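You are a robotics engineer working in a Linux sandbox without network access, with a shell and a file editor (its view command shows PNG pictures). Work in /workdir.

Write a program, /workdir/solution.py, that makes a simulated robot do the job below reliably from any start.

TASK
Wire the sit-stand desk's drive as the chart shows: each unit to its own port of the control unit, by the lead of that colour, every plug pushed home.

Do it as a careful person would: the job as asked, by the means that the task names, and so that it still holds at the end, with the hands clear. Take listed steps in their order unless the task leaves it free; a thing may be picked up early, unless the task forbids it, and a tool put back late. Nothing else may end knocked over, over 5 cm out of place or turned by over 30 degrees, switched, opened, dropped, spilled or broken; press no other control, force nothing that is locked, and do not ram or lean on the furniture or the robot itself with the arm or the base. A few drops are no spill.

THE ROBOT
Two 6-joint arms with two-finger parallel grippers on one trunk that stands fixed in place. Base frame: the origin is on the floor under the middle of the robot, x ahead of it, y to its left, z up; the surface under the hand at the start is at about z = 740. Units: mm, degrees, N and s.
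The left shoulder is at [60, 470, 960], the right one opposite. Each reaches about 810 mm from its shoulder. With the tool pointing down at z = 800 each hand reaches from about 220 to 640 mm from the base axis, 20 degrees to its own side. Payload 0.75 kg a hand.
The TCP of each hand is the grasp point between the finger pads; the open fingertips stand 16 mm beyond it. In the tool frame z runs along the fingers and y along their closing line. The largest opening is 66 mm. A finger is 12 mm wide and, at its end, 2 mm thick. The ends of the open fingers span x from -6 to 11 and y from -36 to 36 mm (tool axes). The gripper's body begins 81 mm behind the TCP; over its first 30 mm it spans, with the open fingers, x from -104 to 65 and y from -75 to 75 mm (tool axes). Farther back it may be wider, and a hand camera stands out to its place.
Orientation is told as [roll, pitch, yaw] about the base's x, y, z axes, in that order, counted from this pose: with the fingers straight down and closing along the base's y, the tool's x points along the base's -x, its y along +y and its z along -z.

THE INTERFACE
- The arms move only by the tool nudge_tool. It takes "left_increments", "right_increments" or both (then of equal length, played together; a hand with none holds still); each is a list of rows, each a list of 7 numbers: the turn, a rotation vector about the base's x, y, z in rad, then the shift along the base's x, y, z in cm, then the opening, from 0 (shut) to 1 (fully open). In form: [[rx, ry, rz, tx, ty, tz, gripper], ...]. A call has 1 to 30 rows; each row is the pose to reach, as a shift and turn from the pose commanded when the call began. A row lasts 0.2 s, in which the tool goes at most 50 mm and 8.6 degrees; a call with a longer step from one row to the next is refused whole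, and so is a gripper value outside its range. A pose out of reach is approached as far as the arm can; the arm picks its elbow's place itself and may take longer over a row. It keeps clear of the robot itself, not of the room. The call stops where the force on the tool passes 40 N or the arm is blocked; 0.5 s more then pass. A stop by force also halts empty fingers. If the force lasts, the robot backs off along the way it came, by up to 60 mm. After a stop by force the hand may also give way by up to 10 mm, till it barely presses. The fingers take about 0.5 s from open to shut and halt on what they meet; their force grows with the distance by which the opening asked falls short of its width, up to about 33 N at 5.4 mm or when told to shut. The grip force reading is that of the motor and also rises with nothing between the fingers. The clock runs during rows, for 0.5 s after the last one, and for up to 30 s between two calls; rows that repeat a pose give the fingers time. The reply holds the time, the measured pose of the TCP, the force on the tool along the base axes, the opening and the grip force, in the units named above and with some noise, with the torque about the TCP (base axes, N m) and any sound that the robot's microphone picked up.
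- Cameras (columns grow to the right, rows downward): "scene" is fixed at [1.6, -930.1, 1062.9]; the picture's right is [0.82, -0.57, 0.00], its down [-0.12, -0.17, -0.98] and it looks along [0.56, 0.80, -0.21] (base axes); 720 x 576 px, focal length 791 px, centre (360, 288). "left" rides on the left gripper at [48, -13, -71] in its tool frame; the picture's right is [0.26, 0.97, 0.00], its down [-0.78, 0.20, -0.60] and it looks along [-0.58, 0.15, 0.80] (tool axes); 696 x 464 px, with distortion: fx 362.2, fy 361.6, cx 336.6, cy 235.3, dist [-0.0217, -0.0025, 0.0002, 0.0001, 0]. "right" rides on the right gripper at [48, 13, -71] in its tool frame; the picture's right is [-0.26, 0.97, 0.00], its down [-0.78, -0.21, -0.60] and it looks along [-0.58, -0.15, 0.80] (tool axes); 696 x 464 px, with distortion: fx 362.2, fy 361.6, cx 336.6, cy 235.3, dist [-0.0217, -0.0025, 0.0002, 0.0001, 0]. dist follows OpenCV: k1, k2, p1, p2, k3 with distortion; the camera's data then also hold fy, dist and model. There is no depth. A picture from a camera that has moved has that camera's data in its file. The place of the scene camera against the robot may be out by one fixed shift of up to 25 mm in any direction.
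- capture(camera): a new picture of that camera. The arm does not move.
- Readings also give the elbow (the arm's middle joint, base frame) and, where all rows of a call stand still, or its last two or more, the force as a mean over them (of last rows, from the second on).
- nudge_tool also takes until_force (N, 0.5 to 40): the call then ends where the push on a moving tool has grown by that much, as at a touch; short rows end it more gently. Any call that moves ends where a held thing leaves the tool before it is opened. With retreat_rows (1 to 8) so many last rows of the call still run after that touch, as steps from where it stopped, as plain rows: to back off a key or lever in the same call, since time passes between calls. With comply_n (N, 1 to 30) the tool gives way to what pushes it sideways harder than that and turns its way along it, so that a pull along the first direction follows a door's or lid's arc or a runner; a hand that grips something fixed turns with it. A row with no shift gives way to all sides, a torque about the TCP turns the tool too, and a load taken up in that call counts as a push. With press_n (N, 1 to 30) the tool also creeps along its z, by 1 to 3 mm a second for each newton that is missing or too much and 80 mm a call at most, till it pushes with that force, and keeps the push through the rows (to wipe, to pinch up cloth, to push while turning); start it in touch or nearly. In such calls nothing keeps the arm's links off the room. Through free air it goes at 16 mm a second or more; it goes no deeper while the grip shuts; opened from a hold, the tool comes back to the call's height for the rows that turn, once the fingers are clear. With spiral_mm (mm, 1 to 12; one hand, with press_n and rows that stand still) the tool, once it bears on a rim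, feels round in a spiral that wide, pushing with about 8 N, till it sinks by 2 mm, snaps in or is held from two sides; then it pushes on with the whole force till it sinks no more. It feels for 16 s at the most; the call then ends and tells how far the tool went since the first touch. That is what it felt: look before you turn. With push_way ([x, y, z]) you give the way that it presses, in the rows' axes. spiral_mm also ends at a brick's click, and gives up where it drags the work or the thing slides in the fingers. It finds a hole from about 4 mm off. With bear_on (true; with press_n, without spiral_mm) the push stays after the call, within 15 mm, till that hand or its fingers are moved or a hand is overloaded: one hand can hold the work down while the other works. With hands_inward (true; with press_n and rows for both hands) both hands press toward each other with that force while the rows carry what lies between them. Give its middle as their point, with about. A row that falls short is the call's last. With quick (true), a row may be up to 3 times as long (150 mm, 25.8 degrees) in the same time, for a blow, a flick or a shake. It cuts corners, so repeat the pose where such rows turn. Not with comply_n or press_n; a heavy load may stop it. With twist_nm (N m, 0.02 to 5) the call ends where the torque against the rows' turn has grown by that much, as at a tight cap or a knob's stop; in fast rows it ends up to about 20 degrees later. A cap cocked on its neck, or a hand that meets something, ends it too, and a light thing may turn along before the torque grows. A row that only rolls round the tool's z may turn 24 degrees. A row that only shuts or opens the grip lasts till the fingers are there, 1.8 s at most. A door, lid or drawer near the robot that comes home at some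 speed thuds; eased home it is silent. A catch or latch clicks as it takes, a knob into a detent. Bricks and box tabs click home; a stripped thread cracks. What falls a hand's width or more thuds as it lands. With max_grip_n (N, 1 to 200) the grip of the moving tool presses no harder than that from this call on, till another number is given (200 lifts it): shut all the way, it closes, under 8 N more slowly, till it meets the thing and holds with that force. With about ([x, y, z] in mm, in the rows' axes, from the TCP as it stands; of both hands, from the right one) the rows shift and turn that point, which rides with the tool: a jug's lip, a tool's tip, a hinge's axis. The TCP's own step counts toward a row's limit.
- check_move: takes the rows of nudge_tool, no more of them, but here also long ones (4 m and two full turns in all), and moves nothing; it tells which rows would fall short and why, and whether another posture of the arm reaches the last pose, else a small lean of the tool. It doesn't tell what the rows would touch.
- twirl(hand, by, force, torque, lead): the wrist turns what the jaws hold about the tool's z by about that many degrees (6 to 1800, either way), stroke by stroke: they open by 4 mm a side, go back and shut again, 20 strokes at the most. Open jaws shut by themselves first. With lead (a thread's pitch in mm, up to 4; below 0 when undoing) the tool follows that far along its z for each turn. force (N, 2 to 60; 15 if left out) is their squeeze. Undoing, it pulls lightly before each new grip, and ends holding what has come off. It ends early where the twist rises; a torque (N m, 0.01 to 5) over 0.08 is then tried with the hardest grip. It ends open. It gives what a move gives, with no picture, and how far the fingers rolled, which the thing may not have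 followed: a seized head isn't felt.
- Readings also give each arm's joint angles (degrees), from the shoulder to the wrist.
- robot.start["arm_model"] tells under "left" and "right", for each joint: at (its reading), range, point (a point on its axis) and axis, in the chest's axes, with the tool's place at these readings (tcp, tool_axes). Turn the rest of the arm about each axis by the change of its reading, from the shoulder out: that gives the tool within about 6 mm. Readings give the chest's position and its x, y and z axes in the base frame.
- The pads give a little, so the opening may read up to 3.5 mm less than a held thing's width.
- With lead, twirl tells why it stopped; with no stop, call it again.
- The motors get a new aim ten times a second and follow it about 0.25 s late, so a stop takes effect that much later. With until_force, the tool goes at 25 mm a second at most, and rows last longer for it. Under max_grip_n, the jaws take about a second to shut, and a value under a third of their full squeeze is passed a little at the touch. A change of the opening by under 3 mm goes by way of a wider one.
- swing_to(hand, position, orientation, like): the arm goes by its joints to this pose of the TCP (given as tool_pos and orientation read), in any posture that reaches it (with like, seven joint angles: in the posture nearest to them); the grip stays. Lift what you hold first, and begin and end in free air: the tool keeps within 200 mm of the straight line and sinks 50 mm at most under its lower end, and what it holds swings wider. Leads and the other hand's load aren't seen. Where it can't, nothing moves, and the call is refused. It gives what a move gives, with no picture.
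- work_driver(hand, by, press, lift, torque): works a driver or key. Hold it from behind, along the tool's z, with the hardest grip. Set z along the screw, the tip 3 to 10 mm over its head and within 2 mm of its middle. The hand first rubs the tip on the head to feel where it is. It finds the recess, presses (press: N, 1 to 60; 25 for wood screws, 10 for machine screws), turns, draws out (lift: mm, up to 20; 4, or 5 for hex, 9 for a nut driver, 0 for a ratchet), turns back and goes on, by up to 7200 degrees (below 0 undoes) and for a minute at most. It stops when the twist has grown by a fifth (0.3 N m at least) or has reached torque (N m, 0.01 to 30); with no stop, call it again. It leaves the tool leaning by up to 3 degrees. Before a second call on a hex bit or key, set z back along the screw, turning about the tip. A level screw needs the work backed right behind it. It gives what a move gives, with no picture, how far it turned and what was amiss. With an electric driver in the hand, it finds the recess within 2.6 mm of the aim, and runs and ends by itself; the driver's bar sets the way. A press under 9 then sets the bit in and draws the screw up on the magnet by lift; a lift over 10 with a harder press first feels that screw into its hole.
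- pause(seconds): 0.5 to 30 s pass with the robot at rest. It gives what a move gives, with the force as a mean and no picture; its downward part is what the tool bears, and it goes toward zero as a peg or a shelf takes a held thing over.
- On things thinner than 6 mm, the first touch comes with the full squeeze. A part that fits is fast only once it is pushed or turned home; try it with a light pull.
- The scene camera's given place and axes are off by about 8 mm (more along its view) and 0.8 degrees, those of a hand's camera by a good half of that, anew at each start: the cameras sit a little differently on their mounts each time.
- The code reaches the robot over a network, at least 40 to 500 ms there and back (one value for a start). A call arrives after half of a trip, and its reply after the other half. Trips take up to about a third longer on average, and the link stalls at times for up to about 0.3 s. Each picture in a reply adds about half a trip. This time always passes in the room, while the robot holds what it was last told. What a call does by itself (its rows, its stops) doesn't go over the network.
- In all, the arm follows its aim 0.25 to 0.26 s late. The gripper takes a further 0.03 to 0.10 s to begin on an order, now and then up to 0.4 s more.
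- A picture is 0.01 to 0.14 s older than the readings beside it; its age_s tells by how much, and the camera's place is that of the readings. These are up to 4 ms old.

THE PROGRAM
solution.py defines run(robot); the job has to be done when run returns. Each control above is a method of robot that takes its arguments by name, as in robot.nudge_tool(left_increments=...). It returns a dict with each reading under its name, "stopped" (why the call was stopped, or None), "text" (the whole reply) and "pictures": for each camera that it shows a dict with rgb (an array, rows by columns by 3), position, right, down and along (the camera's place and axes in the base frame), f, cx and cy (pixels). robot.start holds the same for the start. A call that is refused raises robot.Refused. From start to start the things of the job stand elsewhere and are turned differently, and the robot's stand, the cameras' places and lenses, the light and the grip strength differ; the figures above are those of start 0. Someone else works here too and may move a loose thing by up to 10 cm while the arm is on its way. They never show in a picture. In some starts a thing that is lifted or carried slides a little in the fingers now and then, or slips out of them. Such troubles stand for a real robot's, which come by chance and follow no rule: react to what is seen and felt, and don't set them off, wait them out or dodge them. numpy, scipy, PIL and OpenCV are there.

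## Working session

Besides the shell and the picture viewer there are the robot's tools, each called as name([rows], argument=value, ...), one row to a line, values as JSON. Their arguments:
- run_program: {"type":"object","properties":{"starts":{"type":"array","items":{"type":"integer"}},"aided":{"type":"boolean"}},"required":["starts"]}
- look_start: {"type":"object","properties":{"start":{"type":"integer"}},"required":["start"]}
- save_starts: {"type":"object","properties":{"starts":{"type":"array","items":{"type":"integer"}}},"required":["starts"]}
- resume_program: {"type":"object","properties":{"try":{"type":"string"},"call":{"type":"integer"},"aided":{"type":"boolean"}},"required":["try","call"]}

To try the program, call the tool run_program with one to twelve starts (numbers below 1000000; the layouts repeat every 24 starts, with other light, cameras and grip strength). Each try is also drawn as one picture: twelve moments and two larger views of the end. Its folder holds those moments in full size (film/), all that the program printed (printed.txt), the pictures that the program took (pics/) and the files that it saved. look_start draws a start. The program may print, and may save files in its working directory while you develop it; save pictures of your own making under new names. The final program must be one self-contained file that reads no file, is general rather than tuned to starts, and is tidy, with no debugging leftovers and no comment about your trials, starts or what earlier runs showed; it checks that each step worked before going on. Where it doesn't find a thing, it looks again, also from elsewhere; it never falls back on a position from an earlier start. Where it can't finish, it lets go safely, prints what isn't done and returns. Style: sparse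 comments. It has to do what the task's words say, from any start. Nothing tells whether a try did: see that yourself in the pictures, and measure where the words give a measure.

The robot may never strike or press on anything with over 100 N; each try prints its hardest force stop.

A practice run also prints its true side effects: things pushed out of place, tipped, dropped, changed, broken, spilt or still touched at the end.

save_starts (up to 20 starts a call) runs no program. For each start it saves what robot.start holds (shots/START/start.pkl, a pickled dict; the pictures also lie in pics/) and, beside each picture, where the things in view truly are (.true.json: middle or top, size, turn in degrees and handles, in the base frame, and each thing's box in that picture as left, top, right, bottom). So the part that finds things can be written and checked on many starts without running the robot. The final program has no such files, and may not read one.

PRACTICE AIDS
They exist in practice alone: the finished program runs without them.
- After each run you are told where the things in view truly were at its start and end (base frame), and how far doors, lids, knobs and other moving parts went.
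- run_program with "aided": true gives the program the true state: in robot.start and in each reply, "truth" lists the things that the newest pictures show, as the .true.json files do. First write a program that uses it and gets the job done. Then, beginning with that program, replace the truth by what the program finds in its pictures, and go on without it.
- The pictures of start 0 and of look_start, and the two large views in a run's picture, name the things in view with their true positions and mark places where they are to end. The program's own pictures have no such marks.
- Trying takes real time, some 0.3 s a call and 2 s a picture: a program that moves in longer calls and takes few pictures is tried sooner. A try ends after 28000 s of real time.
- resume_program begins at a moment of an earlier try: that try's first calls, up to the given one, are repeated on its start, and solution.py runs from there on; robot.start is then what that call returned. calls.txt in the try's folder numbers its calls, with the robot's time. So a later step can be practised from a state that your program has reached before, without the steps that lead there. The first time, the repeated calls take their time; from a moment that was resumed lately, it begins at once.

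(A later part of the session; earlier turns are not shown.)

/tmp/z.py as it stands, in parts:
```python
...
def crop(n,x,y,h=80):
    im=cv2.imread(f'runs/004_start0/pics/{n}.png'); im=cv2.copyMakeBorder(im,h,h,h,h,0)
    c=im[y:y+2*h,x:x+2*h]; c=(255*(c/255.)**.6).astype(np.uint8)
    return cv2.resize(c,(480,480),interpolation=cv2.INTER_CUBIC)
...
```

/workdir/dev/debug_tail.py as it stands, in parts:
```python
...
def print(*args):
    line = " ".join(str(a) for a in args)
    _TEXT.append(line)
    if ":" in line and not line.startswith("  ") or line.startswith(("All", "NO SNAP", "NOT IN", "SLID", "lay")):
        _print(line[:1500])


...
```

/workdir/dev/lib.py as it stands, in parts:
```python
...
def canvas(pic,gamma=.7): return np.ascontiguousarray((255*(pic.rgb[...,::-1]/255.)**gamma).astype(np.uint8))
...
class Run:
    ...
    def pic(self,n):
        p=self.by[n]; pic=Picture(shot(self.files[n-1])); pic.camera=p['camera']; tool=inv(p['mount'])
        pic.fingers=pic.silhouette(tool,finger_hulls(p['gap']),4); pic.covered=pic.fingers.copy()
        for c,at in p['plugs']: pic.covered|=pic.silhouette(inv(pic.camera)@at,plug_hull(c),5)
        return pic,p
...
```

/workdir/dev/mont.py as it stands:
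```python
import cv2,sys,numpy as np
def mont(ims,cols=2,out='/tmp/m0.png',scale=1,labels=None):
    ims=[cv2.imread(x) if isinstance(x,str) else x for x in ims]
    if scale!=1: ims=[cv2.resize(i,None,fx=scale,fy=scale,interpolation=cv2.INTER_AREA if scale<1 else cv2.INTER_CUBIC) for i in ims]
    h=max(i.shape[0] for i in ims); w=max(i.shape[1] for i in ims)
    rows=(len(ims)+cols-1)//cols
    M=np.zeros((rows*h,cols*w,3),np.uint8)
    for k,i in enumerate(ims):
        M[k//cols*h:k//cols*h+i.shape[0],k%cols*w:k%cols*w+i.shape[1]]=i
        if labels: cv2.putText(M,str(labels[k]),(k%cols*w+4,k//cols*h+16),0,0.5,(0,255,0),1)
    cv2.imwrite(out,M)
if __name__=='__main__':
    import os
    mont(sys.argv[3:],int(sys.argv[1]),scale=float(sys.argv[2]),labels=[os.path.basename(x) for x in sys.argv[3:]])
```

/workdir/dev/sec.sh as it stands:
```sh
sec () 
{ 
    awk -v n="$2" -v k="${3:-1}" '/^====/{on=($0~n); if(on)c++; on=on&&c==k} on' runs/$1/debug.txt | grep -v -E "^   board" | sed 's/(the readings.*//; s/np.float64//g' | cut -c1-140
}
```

run_program(starts=[8,9,1,3,4,5])

```text
start 8: the program ran to its end; ended at 972 s after 805 calls; force stops 1, the hardest at 40 N; side effects: none; picture: runs/015_start8/film.png
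truly, at the start (base frame, mm): motor lead middle [269.0, 85.0, 724.0]; motor lead plug middle [415.0, 264.0, 748.0], turned -92.0 degrees; motor lead plug middle [373.0, -122.0, 749.0], turned -98.0 degrees; red lead middle [371.0, 104.0, 743.0]; red lead plug middle [502.0, 216.0, 746.0], turned -104.0 degrees; red lead plug middle [434.0, -56.0, 746.0], turned -104.0 degrees; yellow lead middle [401.0, 79.0, 743.0]; yellow lead plug middle [475.0, 162.0, 746.0], turned -92.0 degrees; yellow lead plug middle [469.0, -8.0, 746.0], turned -92.0 degrees; motor lead middle [241.0, -385.0, 708.0]; motor lead plug middle [382.0, -562.0, 750.0], turned -87.0 degrees; motor lead plug middle [334.0, -179.0, 750.0], turned -82.0 degrees; blue lead middle [331.0, -416.0, 743.0]; blue lead plug middle [451.0, -540.0, 746.0], turned -82.0 degrees; blue lead plug middle [412.0, -263.0, 746.0], turned -82.0 degrees; white lead middle [408.0, -357.0, 743.0]
truly, at the end (base frame, mm): motor lead middle [380.0, 62.0, 755.0]; motor lead plug middle [521.0, 224.0, 783.0], turned -89.0 degrees; motor lead plug middle [521.0, -104.0, 782.0], turned -92.0 degrees; red lead middle [409.0, 20.0, 760.0]; red lead plug middle [520.0, 115.0, 783.0], turned -89.0 degrees; red lead plug middle [521.0, -66.0, 782.0], turned -88.0 degrees; yellow lead middle [449.0, -59.0, 777.0]; yellow lead plug middle [522.0, 25.0, 783.0], turned -90.0 degrees; yellow lead plug middle [521.0, -145.0, 782.0], turned -91.0 degrees; motor lead middle [381.0, -387.0, 756.0]; motor lead plug middle [521.0, -555.0, 783.0], turned -90.0 degrees; motor lead plug middle [520.0, -224.0, 783.0], turned -91.0 degrees; blue lead middle [408.0, -351.0, 758.0]; blue lead plug middle [522.0, -445.0, 782.0], turned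 -90.0 degrees; blue lead plug middle [520.0, -264.0, 781.0], turned -94.0 degrees; white lead middle [467.0, -276.0, 775.0]
NO SNAP
SLID
SLID
NOT IN
SLID
NO SNAP
power supply: it isn't where it was
left column: stopped in row 8 (left hand): the held thing left the tool; the commanded pose is now the measured one
KEYS: the fingers missed it
NOT IN
NOT IN
charge pad: the fingers missed it
SLID
All twelve plugs are home.

start 9: the program ran to its end; ended at 1638 s after 1202 calls; force stops 0; side effects: none; picture: runs/015_start9/film.png
truly, at the start (base frame, mm): motor lead middle [258.0, 166.0, 743.0]; motor lead plug middle [375.0, 367.0, 748.0], turned -87.0 degrees; motor lead plug middle [396.0, -23.0, 748.0], turned -87.0 degrees; red lead middle [343.0, 170.0, 743.0]; red lead plug middle [443.0, 310.0, 746.0], turned -90.0 degrees; red lead plug middle [442.0, 30.0, 746.0], turned -90.0 degrees; yellow lead middle [359.0, 160.0, 743.0]; yellow lead plug middle [434.0, 242.0, 746.0], turned -92.0 degrees; yellow lead plug middle [427.0, 72.0, 746.0], turned -92.0 degrees; motor lead middle [356.0, -357.0, 743.0]; motor lead plug middle [512.0, -537.0, 748.0], turned -81.0 degrees; motor lead plug middle [447.0, -152.0, 748.0], turned -83.0 degrees; blue lead middle [322.0, -197.0, 745.0]; blue lead plug middle [431.0, -339.0, 747.0], turned -94.0 degrees; blue lead plug middle [422.0, -65.0, 746.0], turned -93.0 degrees; white lead middle [355.0, -309.0, 744.0]
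truly, at the end (base frame, mm): motor lead middle [330.0, 161.0, 755.0]; motor lead plug middle [471.0, 325.0, 783.0], turned -89.0 degrees; motor lead plug middle [470.0, -5.0, 783.0], turned -91.0 degrees; red lead middle [359.0, 121.0, 760.0]; red lead plug middle [470.0, 215.0, 783.0], turned -90.0 degrees; red lead plug middle [470.0, 35.0, 782.0], turned -88.0 degrees; yellow lead middle [401.0, 39.0, 776.0]; yellow lead plug middle [472.0, 125.0, 783.0], turned -90.0 degrees; yellow lead plug middle [472.0, -45.0, 781.0], turned -88.0 degrees; motor lead middle [335.0, -298.0, 754.0]; motor lead plug middle [471.0, -455.0, 783.0], turned -89.0 degrees; motor lead plug middle [470.0, -126.0, 783.0], turned -88.0 degrees; blue lead middle [359.0, -252.0, 758.0]; blue lead plug middle [472.0, -345.0, 783.0], turned -90.0 degrees; blue lead plug middle [472.0, -165.0, 782.0], turned -90.0 degrees; white lead middle [401.0, -170.0, 761.0]
NOT IN
lay [-100.  -550.     6.8]
NO SNAP
NO SNAP
NO SNAP
charge pad: it won't go home
NO SNAP
NOT IN
NOT IN
NO SNAP
NO SNAP
NO SNAP
SENSE: it won't go home
NO SNAP
NO SNAP
SLID
SLID
NO SNAP
NO SNAP
NO SNAP
charge pad: it won't go home
NO SNAP
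NO SNAP
NO SNAP
charge pad: it won't go home
NO SNAP
NO SNAP
NO SNAP
charge pad: it won't go home
NO SNAP
NO SNAP
NO SNAP
charge pad: it won't go home
NO SNAP
NO SNAP
NO SNAP
charge pad: it won't go home
NO SNAP
NO SNAP
NO SNAP
charge pad: it won't go home
Not plugged in: charge pad.

start 1: the program ran to its end; ended at 1242 s after 766 calls; force stops 0; side effects: none; picture: runs/015_start1/film.png
truly, at the start (base frame, mm): motor lead middle [246.0, 188.0, 743.0]; motor lead plug middle [341.0, 400.0, 748.0], turned -81.0 degrees; motor lead plug middle [403.0, 15.0, 748.0], turned -81.0 degrees; red lead middle [239.0, 69.0, 744.0]; red lead plug middle [339.0, 209.0, 747.0], turned -91.0 degrees; red lead plug middle [339.0, -71.0, 746.0], turned -90.0 degrees; yellow lead middle [276.0, 203.0, 743.0]; yellow lead plug middle [366.0, 278.0, 746.0], turned -95.0 degrees; yellow lead plug middle [328.0, 102.0, 746.0], turned -104.0 degrees; motor lead middle [235.0, -330.0, 743.0]; motor lead plug middle [376.0, -519.0, 748.0], turned -87.0 degrees; motor lead plug middle [349.0, -130.0, 748.0], turned -86.0 degrees; blue lead middle [224.0, -298.0, 745.0]; blue lead plug middle [312.0, -447.0, 746.0], turned -96.0 degrees; blue lead plug middle [337.0, -168.0, 746.0], turned -95.0 degrees; white lead middle [280.0, -293.0, 743.0]
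truly, at the end (base frame, mm): motor lead middle [281.0, 164.0, 755.0]; motor lead plug middle [421.0, 325.0, 783.0], turned -90.0 degrees; motor lead plug middle [421.0, -5.0, 783.0], turned -91.0 degrees; red lead middle [308.0, 121.0, 760.0]; red lead plug middle [420.0, 215.0, 783.0], turned -89.0 degrees; red lead plug middle [421.0, 35.0, 782.0], turned -89.0 degrees; yellow lead middle [350.0, 39.0, 776.0]; yellow lead plug middle [422.0, 125.0, 783.0], turned -89.0 degrees; yellow lead plug middle [422.0, -45.0, 782.0], turned -90.0 degrees; motor lead middle [280.0, -291.0, 754.0]; motor lead plug middle [421.0, -455.0, 783.0], turned -90.0 degrees; motor lead plug middle [417.0, -124.0, 782.0], turned -93.0 degrees; blue lead middle [308.0, -252.0, 760.0]; blue lead plug middle [422.0, -345.0, 783.0], turned -91.0 degrees; blue lead plug middle [422.0, -164.0, 782.0], turned -92.0 degrees; white lead middle [350.0, -169.0, 778.0]
SLID
NO SNAP
NO SNAP
NO SNAP
NO SNAP
M2: it came out of the socket
Not plugged in: M2.

start 3: the program ran to its end; ended at 1119 s after 770 calls; force stops 0; side effects: none; picture: runs/015_start3/film.png
truly, at the start (base frame, mm): motor lead middle [318.0, 68.0, 743.0]; motor lead plug middle [485.0, 233.0, 748.0], turned -102.0 degrees; motor lead plug middle [402.0, -148.0, 748.0], turned -105.0 degrees; red lead middle [321.0, 59.0, 745.0]; red lead plug middle [405.0, 197.0, 747.0], turned -93.0 degrees; red lead plug middle [433.0, -81.0, 746.0], turned -89.0 degrees; yellow lead middle [353.0, 18.0, 743.0]; yellow lead plug middle [391.0, 123.0, 746.0], turned -70.0 degrees; yellow lead plug middle [449.0, -37.0, 746.0], turned -70.0 degrees; motor lead middle [282.0, -380.0, 739.0]; motor lead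 plug middle [368.0, -597.0, 748.0], turned -102.0 degrees; motor lead plug middle [447.0, -215.0, 748.0], turned -102.0 degrees; blue lead middle [329.0, -371.0, 743.0]; blue lead plug middle [391.0, -532.0, 746.0], turned -105.0 degrees; blue lead plug middle [463.0, -261.0, 746.0], turned -105.0 degrees; white lead middle [372.0, -388.0, 743.0]
truly, at the end (base frame, mm): motor lead middle [380.0, 61.0, 757.0]; motor lead plug middle [520.0, 225.0, 783.0], turned -90.0 degrees; motor lead plug middle [521.0, -105.0, 783.0], turned -90.0 degrees; red lead middle [408.0, 26.0, 757.0]; red lead plug middle [520.0, 115.0, 782.0], turned -89.0 degrees; red lead plug middle [520.0, -65.0, 782.0], turned -90.0 degrees; yellow lead middle [451.0, -61.0, 774.0]; yellow lead plug middle [522.0, 25.0, 782.0], turned -90.0 degrees; yellow lead plug middle [522.0, -145.0, 782.0], turned -90.0 degrees; motor lead middle [380.0, -386.0, 755.0]; motor lead plug middle [521.0, -555.0, 783.0], turned -90.0 degrees; motor lead plug middle [520.0, -225.0, 783.0], turned -90.0 degrees; blue lead middle [408.0, -353.0, 760.0]; blue lead plug middle [522.0, -445.0, 783.0], turned -90.0 degrees; blue lead plug middle [522.0, -265.0, 782.0], turned -91.0 degrees; white lead middle [450.0, -269.0, 776.0]
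NOT IN
NO SNAP
NO SNAP
NO SNAP
NO SNAP
NO SNAP
All twelve plugs are home.

start 4: the program ran to its end; ended at 1100 s after 670 calls; force stops 0; side effects: none; picture: runs/015_start4/film.png
truly, at the start (base frame, mm): motor lead middle [235.0, 246.0, 739.0]; motor lead plug middle [383.0, 425.0, 748.0], turned -96.0 degrees; motor lead plug middle [341.0, 38.0, 748.0], turned -96.0 degrees; red lead middle [278.0, 220.0, 743.0]; red lead plug middle [381.0, 357.0, 746.0], turned -91.0 degrees; red lead plug middle [374.0, 77.0, 746.0], turned -91.0 degrees; yellow lead middle [363.0, 204.0, 743.0]; yellow lead plug middle [430.0, 294.0, 746.0], turned -86.0 degrees; yellow lead plug middle [441.0, 124.0, 746.0], turned -86.0 degrees; motor lead middle [301.0, -226.0, 743.0]; motor lead plug middle [404.0, -437.0, 748.0], turned -98.0 degrees; motor lead plug middle [456.0, -50.0, 748.0], turned -98.0 degrees; blue lead middle [302.0, -248.0, 743.0]; blue lead plug middle [393.0, -394.0, 746.0], turned -94.0 degrees; blue lead plug middle [412.0, -115.0, 746.0], turned -95.0 degrees; white lead middle [337.0, -246.0, 743.0]
truly, at the end (base frame, mm): motor lead middle [330.0, 213.0, 756.0]; motor lead plug middle [471.0, 375.0, 783.0], turned -90.0 degrees; motor lead plug middle [471.0, 45.0, 782.0], turned -90.0 degrees; red lead middle [358.0, 173.0, 758.0]; red lead plug middle [471.0, 265.0, 782.0], turned -89.0 degrees; red lead plug middle [470.0, 85.0, 782.0], turned -89.0 degrees; yellow lead middle [401.0, 88.0, 774.0]; yellow lead plug middle [472.0, 174.0, 783.0], turned -89.0 degrees; yellow lead plug middle [472.0, 5.0, 782.0], turned -89.0 degrees; motor lead middle [331.0, -237.0, 754.0]; motor lead plug middle [471.0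, -405.0, 783.0], turned -90.0 degrees; motor lead plug middle [471.0, -75.0, 782.0], turned -91.0 degrees; blue lead middle [359.0, -201.0, 759.0]; blue lead plug middle [472.0, -295.0, 782.0], turned -91.0 degrees; blue lead plug middle [472.0, -114.0, 782.0], turned -92.0 degrees; white lead middle [400.0, -119.0, 777.0]
SLID
SLID
All twelve plugs are home.

start 5: the program ran to its end; ended at 871 s after 697 calls; force stops 0; side effects: none; picture: runs/015_start5/film.png
truly, at the start (base frame, mm): motor lead middle [278.0, 195.0, 743.0]; motor lead plug middle [432.0, 374.0, 748.0], turned -96.0 degrees; motor lead plug middle [373.0, -12.0, 748.0], turned -95.0 degrees; red lead middle [230.0, 173.0, 740.0]; red lead plug middle [329.0, 309.0, 747.0], turned -90.0 degrees; red lead plug middle [332.0, 51.0, 747.0], turned -79.0 degrees; yellow lead middle [379.0, 114.0, 743.0]; yellow lead plug middle [455.0, 195.0, 746.0], turned -93.0 degrees; yellow lead plug middle [446.0, 26.0, 746.0], turned -93.0 degrees; motor lead middle [266.0, -291.0, 743.0]; motor lead plug middle [410.0, -479.0, 748.0], turned -86.0 degrees; motor lead plug middle [384.0, -89.0, 748.0], turned -87.0 degrees; blue lead middle [270.0, -238.0, 744.0]; blue lead plug middle [428.0, -310.0, 746.0], turned -60.0 degrees; blue lead plug middle [290.0, -66.0, 746.0], turned -61.0 degrees; white lead middle [285.0, -294.0, 745.0]
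truly, at the end (base frame, mm): motor lead middle [334.0, 170.0, 753.0]; motor lead plug middle [471.0, 325.0, 782.0], turned -90.0 degrees; motor lead plug middle [471.0, -4.0, 782.0], turned -91.0 degrees; red lead middle [379.0, 165.0, 769.0]; red lead plug middle [470.0, 215.0, 782.0], turned -90.0 degrees; red lead plug middle [471.0, 35.0, 782.0], turned -89.0 degrees; yellow lead middle [412.0, 42.0, 795.0]; yellow lead plug middle [472.0, 125.0, 783.0], turned -89.0 degrees; yellow lead plug middle [472.0, -45.0, 782.0], turned -90.0 degrees; motor lead middle [331.0, -289.0, 753.0]; motor lead plug middle [472.0, -455.0, 782.0], turned -90.0 degrees; motor lead plug middle [471.0, -125.0, 783.0], turned -90.0 degrees; blue lead middle [358.0, -251.0, 760.0]; blue lead plug middle [472.0, -345.0, 782.0], turned -90.0 degrees; blue lead plug middle [471.0, -164.0, 782.0], turned -93.0 degrees; white lead middle [400.0, -168.0, 774.0]
NO SNAP
NO SNAP
SLID
All twelve plugs are home.
```

```bash
cd /workdir && cat > dev/shoves.py <<'EOF'
import re,sys,numpy as np
for run in sys.argv[1:]:
    print(run); name=None; rows=None
    def flush(res):
        global rows
        if rows:
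            r=np.array(rows); k=r[-1]
            print('%-32s %-5s n=%2d F=%4.1f seat=%5.1f depths %s yz %s extra %s'%(name,res,len(r),k[0],seat,r[-4:,1].round(1),k[2:4].round(1),(free-r[max(-len(r),-2),7:10]).round(0)))
        rows=None
    for line in open(run+'/debug.txt'):
        line=line.replace('np.float64','')
        if line.startswith('===='): name=' '.join(line.split()[1:]).split(' True')[0]
        v=[float(x) for x in re.findall(r'-?\d+\.?\d*',line)]
        if line.startswith('seat') and 'False' in line: seat=v[-6]
        if line.startswith('behind -4'): rows=[]; free=np.array(v[7:10]); snap=False
        if rows is not None:
            if 'heard: snap' in line: snap=True
            if line.startswith('push'):
                rows.append(v)
                if snap: flush('snap')
            if line.startswith('NO SNAP'): flush('NO')
EOF
python dev/shoves.py runs/015_start{8,1,3,4,5}
```

```text
runs/015_start8
USB white right 15               snap  n= 8 F=10.5 seat= -6.1 depths [-6.6 -5.3 -3.9 -2.4] yz [1.5 3.4] extra [12.  0.  1.]
DC red right 20                  NO    n= 6 F=10.5 seat= -5.9 depths [-6.4 -6.3 -5.8 -4.7] yz [4.3 4.3] extra [ 7. -2.  0.]
DC red right 20                  snap  n= 8 F=14.0 seat= -4.0 depths [-5.5 -5.1 -5.  -0.9] yz [1.  2.7] extra [11. -1.  4.]
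M1 black right 15                snap  n= 5 F=10.5 seat= -0.7 depths [-6.5 -6.6 -6.2 -1.8] yz [1.5 3.6] extra [ 4. -5.  1.]
bump sensor yellow left 35       snap  n= 9 F= 0.0 seat= -5.8 depths [ -6.   -4.6  -3.1 -11.8] yz [-1.5 -1.3] extra [18.  2.  0.]
bump sensor yellow left 35       NO    n= 1 F= 0.0 seat= -3.8 depths [-9.] yz [ 1.3 -3.3] extra [-14.  12.  -0.]
bump sensor yellow left 35       snap  n= 6 F=14.0 seat= -3.9 depths [-6.6 -6.2 -5.6 -1.9] yz [1.2 2.1] extra [-5. 22.  2.]
power supply red left 15         snap  n= 7 F=10.5 seat= -4.9 depths [-6.6 -6.4 -4.4 -2.5] yz [-0.9  1.2] extra [8. 1. 2.]
left column black left 15        snap  n= 5 F=10.5 seat= -2.3 depths [-6.1 -6.1 -5.6 -2.3] yz [-1.   1.1] extra [ 9.  0. -1.]
KEYS blue right 15               snap  n= 8 F=17.5 seat= -2.5 depths [-3.8 -3.6 -3.  -3.2] yz [3.7 0.6] extra [18.  2.  1.]
M2 black right 15                snap  n= 5 F=10.5 seat= -0.3 depths [-5.9 -5.7 -5.4 -3. ] yz [0.7 0.7] extra [ 4. -4.  1.]
keypad blue right 12             snap  n= 4 F= 7.0 seat= -6.2 depths [-6.9 -6.7 -6.4 -2. ] yz [0.3 1.5] extra [ 9.  1. -1.]
right column black right 9       snap  n= 5 F= 7.0 seat= -2.5 depths [-6.2 -6.1 -3.4 -1.8] yz [-0.2  0.6] extra [12. -1. -0.]
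runs/015_start1
M1 black right 15                snap  n= 6 F=14.0 seat= -4.1 depths [-7.  -6.3 -6.  -2.7] yz [1.2 1.1] extra [ 7. -6.  2.]
DC red left 25                   snap  n= 6 F=14.0 seat= -4.4 depths [-6.1 -5.5 -4.6 -0.3] yz [-1.4  3.6] extra [ 5. 10.  1.]
SENSE yellow left 35             snap  n= 7 F=14.0 seat= -6.2 depths [-5.7 -4.7 -4.2 -0.6] yz [-1.6  5.8] extra [15. -8. -1.]
power supply red left 15         snap  n= 5 F=10.5 seat= -4.5 depths [-6.1 -5.9 -5.1 -1.7] yz [-0.9  0.7] extra [ 8.  1. -1.]
bump sensor yellow left 15       NO    n= 1 F= 0.0 seat= -1.0 depths [-7.5] yz [-3.  -1.1] extra [-5.  6.  2.]
bump sensor yellow left 15       snap  n= 7 F=10.5 seat= -6.9 depths [-6.  -5.8 -4.  -1.8] yz [-1.1  0.8] extra [11. -0.  1.]
left column black left 9         snap  n= 5 F=10.5 seat= -4.6 depths [-6.3 -6.1 -5.7 -2.4] yz [-0.4  1. ] extra [10. -1.  1.]
M2 black right 15                NO    n= 4 F= 7.0 seat= -3.2 depths [-9.2 -7.2 -6.9 -6. ] yz [3.4 0.7] extra [5. 1. 1.]
KEYS blue right 15               snap  n= 6 F=10.5 seat= -5.9 depths [-6.2 -5.7 -3.6 -2.4] yz [2.3 2.5] extra [11.  3.  2.]
USB white right 15               NO    n= 5 F= 7.0 seat= -6.8 depths [-7.6 -6.6 -6.5 -6.2] yz [3.2 1.6] extra [7. 4. 0.]
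USB white right 15               snap  n= 6 F=14.0 seat= -6.3 depths [-6.7 -6.6 -6.2 -2.5] yz [1.8 1.4] extra [13.  5.  4.]
keypad blue right 9              snap  n= 5 F=10.5 seat= -4.5 depths [-6.5 -6.3 -5.4 -1.8] yz [1.  1.1] extra [10.  1. -3.]
right column black right 9       snap  n= 4 F= 7.0 seat= -2.1 depths [-7.3 -6.1 -6.  -3. ] yz [0.7 0.6] extra [ 8. -1. -1.]
charge pad white right 15        snap  n= 6 F= 7.0 seat= -4.1 depths [-6.4 -5.1 -3.5 -2.2] yz [1.6 0.6] extra [10. -2. -1.]
M2 again                         NO    n= 1 F= 0.0 seat=  0.9 depths [-7.2] yz [ 3.2 -0.8] extra [-6. -8.  0.]
runs/015_start3
SENSE yellow right 15            snap  n= 7 F=10.5 seat= -4.3 depths [-5.8 -5.6 -3.  -1.4] yz [1.7 1.2] extra [ 6. -5.  3.]
DC red right 25                  snap  n= 5 F=10.5 seat= -4.2 depths [-6.4 -6.3 -6.1 -2.4] yz [1.3 4.6] extra [ 1. -9. -0.]
M1 black right 15                snap  n= 6 F=14.0 seat= -2.6 depths [-6.8 -6.  -5.4 -2. ] yz [1.8 2.2] extra [ 9. -2.  2.]
power supply red left 15         NO    n= 4 F= 7.0 seat= -5.0 depths [-9.  -6.1 -6.  -5.4] yz [-5.1  2.2] extra [ 7. -1.  1.]
power supply red left 15         NO    n= 5 F=10.5 seat= -4.9 depths [-6.2 -6.  -5.6 -4.7] yz [-4.3  1.3] extra [10. -1.  1.]
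power supply red left 15         snap  n= 7 F=10.5 seat= -5.7 depths [-4.5 -4.3 -4.  -1.6] yz [-3.6  2.4] extra [5. 3. 2.]
left column black left 15        snap  n= 5 F=10.5 seat= -0.4 depths [-5.8 -5.4 -3.2 -1.9] yz [-2.4  0.8] extra [12. -1.  1.]
bump sensor yellow left 30       NO    n= 4 F= 7.0 seat= -4.4 depths [-8.7 -6.4 -5.7 -5.4] yz [-4.4  1.7] extra [ 7. -6.  1.]
KEYS blue right 15               snap  n= 6 F=10.5 seat= -4.5 depths [-7.  -6.  -4.9 -2.3] yz [1.4 1.6] extra [ 8. -3.  3.]
M2 black right 15                snap  n= 5 F=10.5 seat= -2.7 depths [-7.  -6.4 -5.6 -2.9] yz [1.4 1.6] extra [9. 2. 1.]
USB white right 15               snap  n= 5 F=10.5 seat= -4.9 depths [-6.6 -6.  -5.6 -1.6] yz [1.9 0.4] extra [12.  2.  2.]
charge pad white right 15        snap  n= 6 F=10.5 seat= -5.7 depths [-6.4 -6.  -5.1 -1.1] yz [1.  2.2] extra [10.  2. -0.]
keypad blue right 12             snap  n= 5 F=10.5 seat= -4.2 depths [-6.3 -6.  -5.1 -1.7] yz [0.1 0.6] extra [10.  0.  1.]
right column black right 12      snap  n= 4 F= 7.0 seat=  0.5 depths [-5.9 -4.5 -4.2 -2.1] yz [ 0.2 -0.2] extra [ 6. -0. -1.]
bump sensor again                NO    n= 4 F=10.5 seat= -0.8 depths [-6.2 -5.8 -5.8 -5.1] yz [-3.8  2.3] extra [-0. 11.  4.]
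bump sensor again                NO    n= 1 F= 0.0 seat= -6.6 depths [-5.3] yz [-0.6  4.5] extra [-0. -1.  0.]
bump sensor again                snap  n= 5 F=10.5 seat= -3.1 depths [-5.2 -4.3 -3.9 -1.6] yz [-1.7  1.1] extra [4. 4. 1.]
runs/015_start4
KEYS blue right 15               snap  n= 6 F=10.5 seat= -6.1 depths [-6.5 -6.4 -6.2 -3. ] yz [-0.3 -0.4] extra [10.  0.  2.]
M2 black right 15                snap  n= 6 F=14.0 seat= -2.4 depths [-6.8 -6.6 -6.1 -2.2] yz [-0.9  0.8] extra [18.  9. -0.]
SENSE yellow left 30             snap  n= 7 F=14.0 seat= -4.0 depths [-4.2 -3.9 -3.4  0.7] yz [0.2 1.1] extra [11. -0.  2.]
DC red left 15                   snap  n= 7 F=14.0 seat= -4.5 depths [-4.6 -4.4 -3.9  0.2] yz [-0.4  0.3] extra [12.  1.  1.]
M1 black left 15                 snap  n= 9 F=10.5 seat= -8.1 depths [-4.3 -4.2 -3.1  0.8] yz [1.  0.7] extra [14. -1.  1.]
bump sensor yellow left 15       snap  n= 6 F=10.5 seat= -0.9 depths [-6.1 -4.7 -3.  -1.4] yz [-1.3  0.5] extra [14. -2.  2.]
power supply red left 12         snap  n= 8 F=10.5 seat= -7.1 depths [-6.4 -5.4 -4.5 -1.2] yz [-1.1 -0.5] extra [ 8. -0.  1.]
left column black left 9         snap  n= 4 F=10.5 seat= -2.2 depths [-6.2 -5.4 -4.7 -1.6] yz [-1.   0.6] extra [7. 0. 0.]
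USB white right 15               snap  n= 6 F=14.0 seat= -7.0 depths [-6.7 -6.4 -6.  -2.1] yz [-0.1  2.8] extra [10. -3.  1.]
charge pad white right 15        snap  n= 7 F=10.5 seat= -5.9 depths [-6.3 -6.2 -6.  -2.2] yz [0.3 0.5] extra [11.  1.  0.]
keypad blue right 9              snap  n= 6 F= 7.0 seat= -5.9 depths [-6.8 -5.5 -3.6 -1.6] yz [0.6 0.5] extra [14.  4. -1.]
right column black right 9       snap  n= 3 F= 7.0 seat=  1.1 depths [-5.  -4.5 -2.4] yz [0.3 0.4] extra [4. 0. 2.]
runs/015_start5
M2 black right 15                snap  n= 6 F=14.0 seat= -2.8 depths [-6.1 -5.8 -5.1 -1.5] yz [0.7 1. ] extra [ 7. -5.  2.]
SENSE yellow right 35            NO    n= 5 F=10.5 seat= -4.7 depths [-7.  -7.  -6.3 -5.6] yz [3.  1.2] extra [ 4. -9.  0.]
SENSE yellow right 35            snap  n= 8 F=14.0 seat= -5.4 depths [-5.8 -5.3 -2.8 -1.6] yz [1.1 3.1] extra [  8. -10.   2.]
M1 black right 25                NO    n= 5 F=10.5 seat= -7.0 depths [-6.9 -6.9 -6.7 -5.2] yz [3.7 2.9] extra [ -1. -13.   2.]
M1 black right 25                snap  n= 6 F=10.5 seat= -6.8 depths [-5.6 -5.4 -5.3 -1.4] yz [0.8 3.5] extra [8. 2. 1.]
DC red left 15                   snap  n= 8 F=14.0 seat= -6.0 depths [-4.8 -4.8 -4.5 -0.1] yz [-1.4  2.9] extra [8. 9. 2.]
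left column black left 9         snap  n= 5 F=10.5 seat= -0.2 depths [-5.2 -5.  -4.1 -0. ] yz [-0.4  2.6] extra [ 8.  1. -1.]
bump sensor yellow left 15       snap  n= 5 F=14.0 seat= -0.6 depths [-6.  -5.6 -4.9 -1.3] yz [-0.2  1.3] extra [12. -1.  3.]
power supply red left 15         snap  n= 6 F=10.5 seat= -7.1 depths [-5.8 -5.5 -5.2 -0.9] yz [-0.8  0.9] extra [13. -2.  0.]
USB white right 15               snap  n= 7 F=14.0 seat= -6.6 depths [-6.2 -6.  -5.1 -0.9] yz [1.2 2.1] extra [12.  0. -1.]
KEYS blue right 15               snap  n= 8 F=10.5 seat= -6.2 depths [-5.6 -5.6 -5.3 -2.7] yz [2.4 1.2] extra [ 8. -2. -0.]
keypad blue right 15             snap  n= 4 F= 7.0 seat= -3.8 depths [-6.  -5.1 -4.4 -1.7] yz [ 0.5 -0.4] extra [ 4. -0. -2.]
right column black right 9       snap  n= 4 F= 7.0 seat= -3.2 depths [-7.6 -6.4 -6.4 -1.7] yz [0.6 1. ] extra [ 5. -0. -2.]
charge pad white right 15        snap  n= 6 F= 7.0 seat= -5.7 depths [-6.1 -6.  -4.  -1.8] yz [1.4 2.3] extra [ 7. -1. -0.]
```

```bash
cd /workdir && ls -l --time-style=full-iso solution.py runs/015_start*/log.pkl | cut -c24-120; . dev/sec.sh; sec 015_start9 "charge pad" | head -90; python dev/shoves.py runs/015_start9 | head -32
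```

```text
t 2068812 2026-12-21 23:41:15.445031286 +0000 runs/015_start1/log.pkl
t 2099911 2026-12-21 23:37:33.133023624 +0000 runs/015_start3/log.pkl
t 1828263 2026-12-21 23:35:09.749018682 +0000 runs/015_start4/log.pkl
t 1904056 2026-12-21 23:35:09.529018675 +0000 runs/015_start5/log.pkl
t 2203383 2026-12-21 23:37:35.793023716 +0000 runs/015_start8/log.pkl
t 3341595 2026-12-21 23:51:32.273052544 +0000 runs/015_start9/log.pkl
t   68863 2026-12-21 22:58:54.544943715 +0000 solution.py
==== charge pad white right 15 True [-13.83   0.    12.13]
   [pic 39] call 267 right
follow 0.73 [-0.95  0.09  1.16  0.49 -0.09  0.55]
gap 15.7 offset [-0.66 -0.26  0.43 -0.09 -0.03  0.15]
   [pic 40] call 277 right
check 0.6 [-0.36 -0.47  1.95 -0.09 -1.58 -0.05] 0.63 [-1.1  -0.42 -1.96  0.08  3.49 -0.48]
   [pic 41] call 282 right
check 0.63 [-0.55 -0.44  2.02 -0.09 -1.45 -0.2 ] 0.73 [-1.34 -0.25  2.69 -0.   -1.19 -0.52]
-8 [-19.71   0.55  -0.26  -0.08   0.08  -0.14] [-8.7 -5.   1.5]
-5 [-17.     0.74  -0.56  -0.09   0.08  -0.14] [-8.4 -5.   2.2]
-2 [-13.18   0.52  -0.67  -0.1    0.08  -0.15] [-9.6 -4.5  2. ]
push 0.0 [-11.17  -0.69  -0.38  -0.12   0.08  -0.16] [-8.3 -4.3  1.6]
push 0.0 [-8.67 -0.   -0.21 -0.13  0.16 -0.08] [-9.3 -5.7  1.8]
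push 0.0 [-8.08  0.32 -0.27 -0.22  0.37 -0.2 ] [-10.8  -5.7   1.4]
push 3.5 [-5.87  0.58 -0.35 -0.12  0.27  0.02] [-14.5  -6.5   1.9]
push 3.5 [-5.07  0.55 -0.29 -0.22  0.37 -0.01] [-15.7  -6.5   2.8]
push 7.0 [-3.8   0.48 -0.33  0.15  0.44 -0.03] [-21.   -6.8   1.2]
push 7.0 [-3.6   0.46 -0.25  0.05  0.55  0.04] [-21.4  -7.2  -0.1]
   [pic 42] call 298 right
seat charge pad False [(0.54, (-5.5)), (0.36, (-0.6)), (0.52, (-8.1))] 91 [-5.51  0.14 -2.15 -0.38 -0.06 -0.07]
behind -10 [-16.17   0.24  -0.09  -0.02  -0.01   0.41] [-7.1 -5.2  2.1] 7.9
behind -7 [-13.14  -0.23  -0.12   0.07   0.05   0.14] [-7.  -5.4  3.3] 7.9
behind -4 [-9.77  0.41  0.24  0.06 -0.03  0.24] [-7.5 -5.3  1.9] 7.9
push 0.0 [-8.25  1.35 -0.06  0.06 -0.03  0.15] [-7.  -4.8  2.9]
push 0.0 [-6.13  0.57  0.26  0.13 -0.06  0.17] [-7.3 -5.1  1.9]
push 0.0 [-4.42  1.28 -0.25  0.04 -0.06  0.23] [-7.5 -5.7  2.4]
push 0.0 [-2.9   0.51 -0.24  0.04 -0.05  0.13] [-7.3 -5.1  2.9]
push 0.0 [-1.58  1.04 -0.33  0.11 -0.05  0.16] [-7.6 -5.2  2.8]
push 0.0 [-0.37  0.36 -0.38  0.11  0.    0.05] [-7.5 -4.6  2.3]
push 0.0 [ 1.24  1.11 -0.47  0.1  -0.02  0.14] [-7.3 -5.5  2. ]
push 0.0 [ 2.16  0.16 -0.78  0.02  0.01  0.11] [-8.3 -4.1  2.1]
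push 3.5 [ 8.08 -2.89  1.67  0.25 -0.41 -0.47] [1.4 1.5 0.7]
NO SNAP
   [pic 43] call 316 right
seat charge pad False [(0.43, (-5.8)), (0.42, (-8.9)), (0.23, (0.2))] 89 [-5.84  0.35 -2.35  0.33  1.36 -1.22]
behind -10 [-16.83   0.69  -0.4   -0.15   0.01   0.19] [-7.5 -3.5  3.3] 7.1
behind -7 [-14.3    0.28  -0.59  -0.15   0.01   0.18] [-6.6 -3.9  3.7] 7.1
behind -4 [-10.16   0.25  -0.57  -0.07  -0.02   0.12] [-7.1 -5.   3.3] 7.1
push 0.0 [-8.24  0.23 -0.26  0.01 -0.02  0.25] [-6.6 -4.1  2.1]
push 0.0 [-6.1   0.81  0.2   0.09 -0.12  0.2 ] [-7.2 -5.   2.4]
push 0.0 [-3.33  1.31  0.66 -0.   -0.05 -0.06] [-7.3 -4.7  2.8]
push 0.0 [-0.91  1.02  0.42 -0.01  0.02 -0.17] [-7.3 -4.9  2.8]
push 0.0 [ 1.01  1.3   0.23 -0.02  0.02 -0.18] [-7.4 -4.8  2.5]
push 0.0 [ 2.74  1.71 -0.08 -0.11  0.03 -0.12] [-7.6 -5.4  3. ]
push 0.0 [ 2.93  1.79 -0.07 -0.03  0.02 -0.18] [-7.4 -5.1  2.8]
push 3.5 [ 7.72 -3.34  1.05  0.04 -0.16 -0.63] [-5.4 -2.9  2.1]
NO SNAP
   [pic 44] call 333 right
seat charge pad False [(0.45, (-5.5)), (0.35, (-9.5)), (0.22, (-0.3))] 89 [-5.54  0.43 -2.57  0.25  3.08 -1.46]
behind -10 [-15.37   1.55  -0.44  -0.07  -0.02   0.11] [-6.1 -4.2  3. ] 8.9
behind -7 [-11.53   1.19   0.09   0.11   0.12  -0.12] [-7.4 -4.6  2.9] 8.9
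behind -4 [-8.77  2.22  1.47  0.17 -0.19  0.02] [-7.9 -4.9  2.5] 8.9
push 0.0 [-6.07 -0.27 -0.4  -0.01 -0.08 -0.07] [-6.9 -4.3  4. ]
push 0.0 [-3.12  0.49  0.88  0.15 -0.2   0.01] [-8.6 -5.   3.1]
push 0.0 [ 0.02  0.37  1.    0.14 -0.22  0.  ] [-7.4 -6.3  2.5]
push 0.0 [ 2.25  1.45  0.7   0.13 -0.21 -0.  ] [-6.8 -5.   1.7]
push 0.0 [ 3.06  0.59  0.5   0.13 -0.21 -0.1 ] [-5.6 -3.1  3.8]
push 3.5 [ 7.83 -4.91  1.67  0.2  -0.32 -0.47] [-2.8 -1.8  1.7]
NO SNAP
charge pad: it won't go home
   [pic 45] call 350 left
found 0.4 [-27.71  94.85   4.56] [ 2.07 -0.37 -0.04]
runs/015_start9
M2 black right 15                snap  n= 6 F=10.5 seat= -3.2 depths [-6.4 -5.8 -4.7 -2.3] yz [-0.1  0.5] extra [ 7. -6. -0.]
KEYS blue right 15               snap  n= 6 F=14.0 seat= -5.7 depths [-6.3 -6.1 -5.2 -1. ] yz [0.6 1.8] extra [10. -5. -0.]
USB white right 15               snap  n= 7 F=14.0 seat= -4.1 depths [-4.8 -4.1 -3.4  0.9] yz [-0.4  2. ] extra [15. -0. -1.]
right column black right 9       snap  n= 4 F=10.5 seat= -1.3 depths [-7.1 -6.3 -6.  -2.5] yz [0.1 1.6] extra [10. -1.  1.]
charge pad white right 15        NO    n= 9 F= 3.5 seat= -5.5 depths [-0.4  1.2  2.2  8.1] yz [-2.9  1.7] extra [ 1. -1. -0.]
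charge pad white right 15        NO    n= 8 F= 3.5 seat= -5.8 depths [1.  2.7 2.9 7.7] yz [-3.3  1. ] extra [0. 0. 0.]
charge pad white right 15        NO    n= 6 F= 3.5 seat= -5.5 depths [0.  2.2 3.1 7.8] yz [-4.9  1.7] extra [-2. -2. -1.]
DC red left 20                   NO    n= 5 F=10.5 seat= -5.3 depths [-7.2 -6.7 -5.9 -5.6] yz [-3.6  2.1] extra [ 1. 11. -0.]
DC red left 20                   snap  n= 7 F=14.0 seat= -5.8 depths [-5.5 -5.4 -4.8 -0.9] yz [-1.2  0.2] extra [12.  1.  3.]
M1 black right 25                snap  n= 7 F=14.0 seat= -3.7 depths [-4.8 -4.  -1.1 -0.5] yz [-0.4  2.1] extra [  5. -14.   2.]
SENSE yellow left 45             NO    n= 6 F= 7.0 seat= -9.1 depths [-10.8 -10.6  -7.8  -7.4] yz [-0.1  3.2] extra [ 6. -2.  2.]
SENSE yellow left 45             NO    n= 7 F=10.5 seat= -7.2 depths [-8.5 -6.8 -6.4 -5.8] yz [-1.8  3.5] extra [ 2. 10.  2.]
SENSE yellow left 45             NO    n= 5 F= 7.0 seat= -7.2 depths [-7.6 -6.8 -6.6 -6.2] yz [-3.3  0.8] extra [-3. 14.  3.]
SENSE again                      NO    n= 4 F=10.5 seat= -4.3 depths [-14.5 -14.3 -13.9 -12.8] yz [ 3.3 -2. ] extra [ -5. -19.   3.]
SENSE again                      NO    n= 5 F=10.5 seat= -3.8 depths [-2.7 -2.2 -1.9 -1.6] yz [3.2 0.3] extra [10.  2. -1.]
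SENSE again                      snap  n= 8 F=14.0 seat= -3.7 depths [-0.8 -0.3  0.2  4.6] yz [1.3 2.2] extra [10. -5.  1.]
bump sensor yellow left 15       snap  n= 5 F=10.5 seat= -3.9 depths [-6.8 -6.4 -6.3 -2.7] yz [-1.3 -0.5] extra [6. 5. 2.]
power supply red left 15         snap  n= 6 F=10.5 seat= -4.8 depths [-5.6 -4.4 -3.7 -2.2] yz [-1.5  1.2] extra [11. -1.  1.]
left column black left 12        snap  n= 5 F= 7.0 seat= -0.3 depths [-6.4 -5.1 -3.3 -2. ] yz [-1.3  0.7] extra [10. -4.  3.]
charge pad again                 NO    n= 8 F= 3.5 seat= -5.5 depths [0.2 1.9 2.1 6.8] yz [-3.7  1.6] extra [0. 1. 1.]
charge pad again                 NO    n= 8 F= 3.5 seat= -9.0 depths [1.7 3.8 4.  7. ] yz [-4.1  1. ] extra [-1.  0.  2.]
charge pad again                 NO    n= 9 F= 3.5 seat= -9.2 depths [-0.1  1.9  2.8  8.9] yz [-1.9  3.4] extra [-0. -1.  3.]
charge pad again                 NO    n= 9 F= 3.5 seat= -9.2 depths [-1.   1.8  2.4  7.9] yz [-3.6  1.3] extra [ 2. -0. -1.]
charge pad again                 NO    n= 7 F= 3.5 seat= -5.5 depths [0.1 2.2 2.4 7.4] yz [-3.6  2.5] extra [-2.  0.  1.]
charge pad again                 NO    n= 9 F= 3.5 seat= -9.0 depths [0.  2.3 2.5 6.3] yz [-4.1  1.1] extra [-1. -0.  1.]
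charge pad again                 NO    n= 7 F= 3.5 seat= -5.6 depths [-0.5  1.6  2.3  8.2] yz [-3.2  2.6] extra [-1.  1.  3.]
charge pad again                 NO    n=11 F= 3.5 seat= -8.9 depths [0.1 1.6 1.6 7.3] yz [-4.6 -0. ] extra [-2. -2.  2.]
charge pad again                 NO    n= 7 F= 3.5 seat= -5.5 depths [1.  2.9 3.1 7.8] yz [-2.8  2.6] extra [-0. -0.  1.]
charge pad again                 NO    n= 7 F= 3.5 seat= -5.5 depths [0.  2.4 2.3 7.5] yz [-5.2  0.2] extra [-2. -0.  0.]
charge pad again                 NO    n= 9 F= 3.5 seat= -8.6 depths [-1.   1.7  2.4  8.4] yz [-4.3  1.6] extra [-0. -0.  1.]
charge pad again                 NO    n=10 F= 3.5 seat= -9.3 depths [1.1 2.7 2.9 6.2] yz [-5.2  0.2] extra [-0. -1.  2.]
```

```bash
cd /workdir && . dev/sec.sh; sec 015_start1 "M2" | head -50; sec 015_start1 "M2" 2 | head -40
```

```text
==== M2 black right 15 True [-13.83   0.    10.63]
   [pic 48] call 352 right
follow 0.78 [ 0.51  0.12  0.48  0.15 -0.25  0.27]
gap 19.0 offset [ 0.11 -0.67 -0.47  0.12  0.19 -0.01]
   [pic 49] call 362 right
check 0.58 [-0.49 -0.28  0.56 -0.02 -0.61  0.04] 0.5 [-0.55 -0.28  0.65 -0.05 -1.   -0.03]
   [pic 50] call 367 right
check 0.42 [-0.54 -1.32  0.64 -0.18 -0.6  -0.1 ] 0.52 [-0.33 -0.07  0.5  -0.2  -1.03  0.46]
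-8 [-18.66  -0.34   0.2    0.14  -0.08  -0.04] [ -8.3 -10.    1.5]
-5 [-16.23   0.1    0.54  -0.43   0.03   0.04] [-8.4 -9.   2.8]
-2 [-12.91  -0.64   0.63  -0.24   0.2    0.09] [-8.  -8.8  3.6]
push 0.0 [-10.76  -0.73   0.65  -0.13   0.12   0.12] [-7.5 -9.1  3. ]
push 0.0 [-9.26  0.79  0.57 -0.02  0.11  0.16] [-10.5 -10.4   1.4]
push 0.0 [-8.99  0.48 -0.67 -0.13  0.3   0.13] [-11.5 -11.9   3.9]
push 3.5 [-7.56 -0.02 -0.62 -0.42  0.39 -0.14] [-14.8 -13.1   3.1]
push 3.5 [-5.52 -0.86 -0.9  -0.33  0.3  -0.32] [-12.8  -9.9   1.7]
push 3.5 [-4.6  -0.73 -0.6  -0.33  0.3  -0.21] [-15.  -10.8   3. ]
push 7.0 [-4.1  -0.41 -0.79 -0.32  0.3  -0.1 ] [-17.  -10.6   1.1]
   [pic 51] call 383 right
seat M2 False [(0.31, (-3.2)), (0.31, (-7.8)), (0.18, (0.2))] 74 [-3.2  -0.35  0.19 -0.13 -0.17 -0.4 ]
behind -10 [-13.2    0.05   0.74  -0.33   0.02  -0.02] [-6.8 -7.8  3.6] 7.5
behind -7 [-10.26   0.58   0.37  -0.14   0.    -0.04] [-8.  -8.   4.2] 7.6
behind -4 [-9.55  1.91 -0.86 -0.06  0.12  0.11] [-7.7 -8.8  3.3] 8.3
push 0.0 [-9.25  1.82 -0.97 -0.15  0.13  0.17] [-5.2 -3.3  2.5]
push 3.5 [-7.23  1.46 -0.99  0.04  0.21  0.16] [-9.5 -7.8  1.3]
push 3.5 [-6.94  1.91 -0.72  0.22  0.31  0.14] [-12.6 -10.1   2.4]
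push 7.0 [-6.    3.35  0.66  0.67  0.17 -0.64] [-14.9  -6.4   2.6]
NO SNAP
   [pic 52] call 396 right
seat M2 False [(0.5, (-2.2)), (0.6, (-0.5)), (0.21, (-7.9))] 93 [-0.47 -0.28 -0.34  0.03 -0.42  0.47]
   [pic 53] call 400 right
seat M2 True [(0.6, (-1.7)), (0.52, (-4.5)), (0.5, (-5.8))] 99 [-1.73  0.01 -1.81 -0.13  1.58 -0.8 ]
   [pic 54] call 402 right
found 21.6 [ -63.67 -102.89    4.02] [-0.53 -0.59 -8.12]
   [pic 55] call 404 right
found 0.3 [ -63.92 -102.92    3.97] [ 0.4  -1.23 -7.85]
==== M2 again
   [pic 94] call 698 right
seat M2 False [(0.33, (-4.4)), (0.47, (1.0)), (0.35, (-7.9))] 93 [ 0.95 -1.24 -0.13 -0.97 -0.21 -0.39]
behind -10 [-10.3    0.82   1.05  -0.05   0.09   0.36] [-6.7 -9.5  2.2] 8.0
behind -7 [-8.62  2.02  0.08 -0.05  0.19 -0.03] [-6.5 -9.4  3.5] 8.4
behind -4 [-7.7   3.17 -0.8  -0.15  0.18  0.42] [ -9.1 -10.    2.7] 8.6
push 0.0 [-7.21  3.24 -0.83 -0.14  0.25  0.52] [-3.3 -2.5  2.4]
NO SNAP
   [pic 95] call 708 right
seat M2 False [(0.24, (0.2)), (0.16, (-3.4)), (0.1, (-8.3))] 93 [ 0.16 -1.22  0.09 -0.38 -0.4  -0.15]
M2: it came out of the socket
   [pic 96] call 713 right
   [pic 97] call 715 right
   [pic 98] call 717 right
   [pic 99] call 719 right
   [pic 100] call 722 left
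   [pic 101] call 724 left
   [pic 102] call 726 left
   [pic 103] call 728 left
   [pic 104] call 730 left
   [pic 105] call 732 left
   [pic 106] call 735 right
   [pic 107] call 737 right
   [pic 108] call 739 right
   [pic 109] call 741 right
   [pic 110] call 743 right
   [pic 111] call 745 right
   [pic 112] call 748 left
   [pic 113] call 750 left
   [pic 114] call 752 left
   [pic 115] call 754 left
seat left column True [(0.7, (0.8)), (0.57, (-0.3)), (0.4, (-7.6))] 102 [ 0.76  0.32 -0.79  0.78  1.35  0.21]
   [pic 116] call 756 left
seat power supply True [(0.92, (0.4)), (0.84, (-0.4)), (0.39, (-7.8))] 82 [ 0.37  0.31 -0.47 -0.39  1.49  0.03]
seat bump sensor True [(0.69, (0.4)), (0.37, (-3.5)), (0.37, (-7.7))] 102 [ 0.44 -0.52  1.08  0.09 -1.41  0.06]
   [pic 117] call 758 left
seat M1 True [(0.26, (1.7)), (0.19, (-4.4)), (0.25, (-9.0))] 102 [ 1.73 -1.41  0.64 -0.01 -0.75  0.78]
seat DC True [(0.89, (0.2)), (0.79, (-0.7)), (0.41, (-7.2))] 83 [ 0.21  0.13 -0.6  -0.01  0.25  1.04]
seat SENSE True [(0.77, (0.1)), (0.76, (-0.7)), (0.41, (-7.1))] 101 [ 0.14  0.45 -0.59 -0.26  0.84 -0.29]
   [pic 118] call 761 right
```

```bash
cd /workdir && cat > dev/pics.py <<'EOF'
exec(open('/workdir/dev/lib.py').read())
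# pics.py cols scale run:n,n ... [crop=x0,y0,x1,y1]
args=[a for a in sys.argv[3:] if not a.startswith('crop=')]; crop=[list(map(int,a[5:].split(','))) for a in sys.argv if a.startswith('crop=')]
ims=[];labs=[]
for spec in args:
    name,ns=spec.split(':'); r=Run(name)
    for n in map(int,ns.split(',')):
        im=canvas(r.pic(n)[0],.65)
        if crop: x0,y0,x1,y1=crop[0]; im=im[y0:y1,x0:x1]
        ims.append(im); labs.append(f'{name} {n}')
mont(ims,int(sys.argv[1]),scale=float(sys.argv[2]),labels=labs)
EOF
python dev/pics.py 4 1.3 015_start9:41,42,43,44 015_start1:51,52,53,94 crop=220,120,500,400
```

```text
(no output)
```

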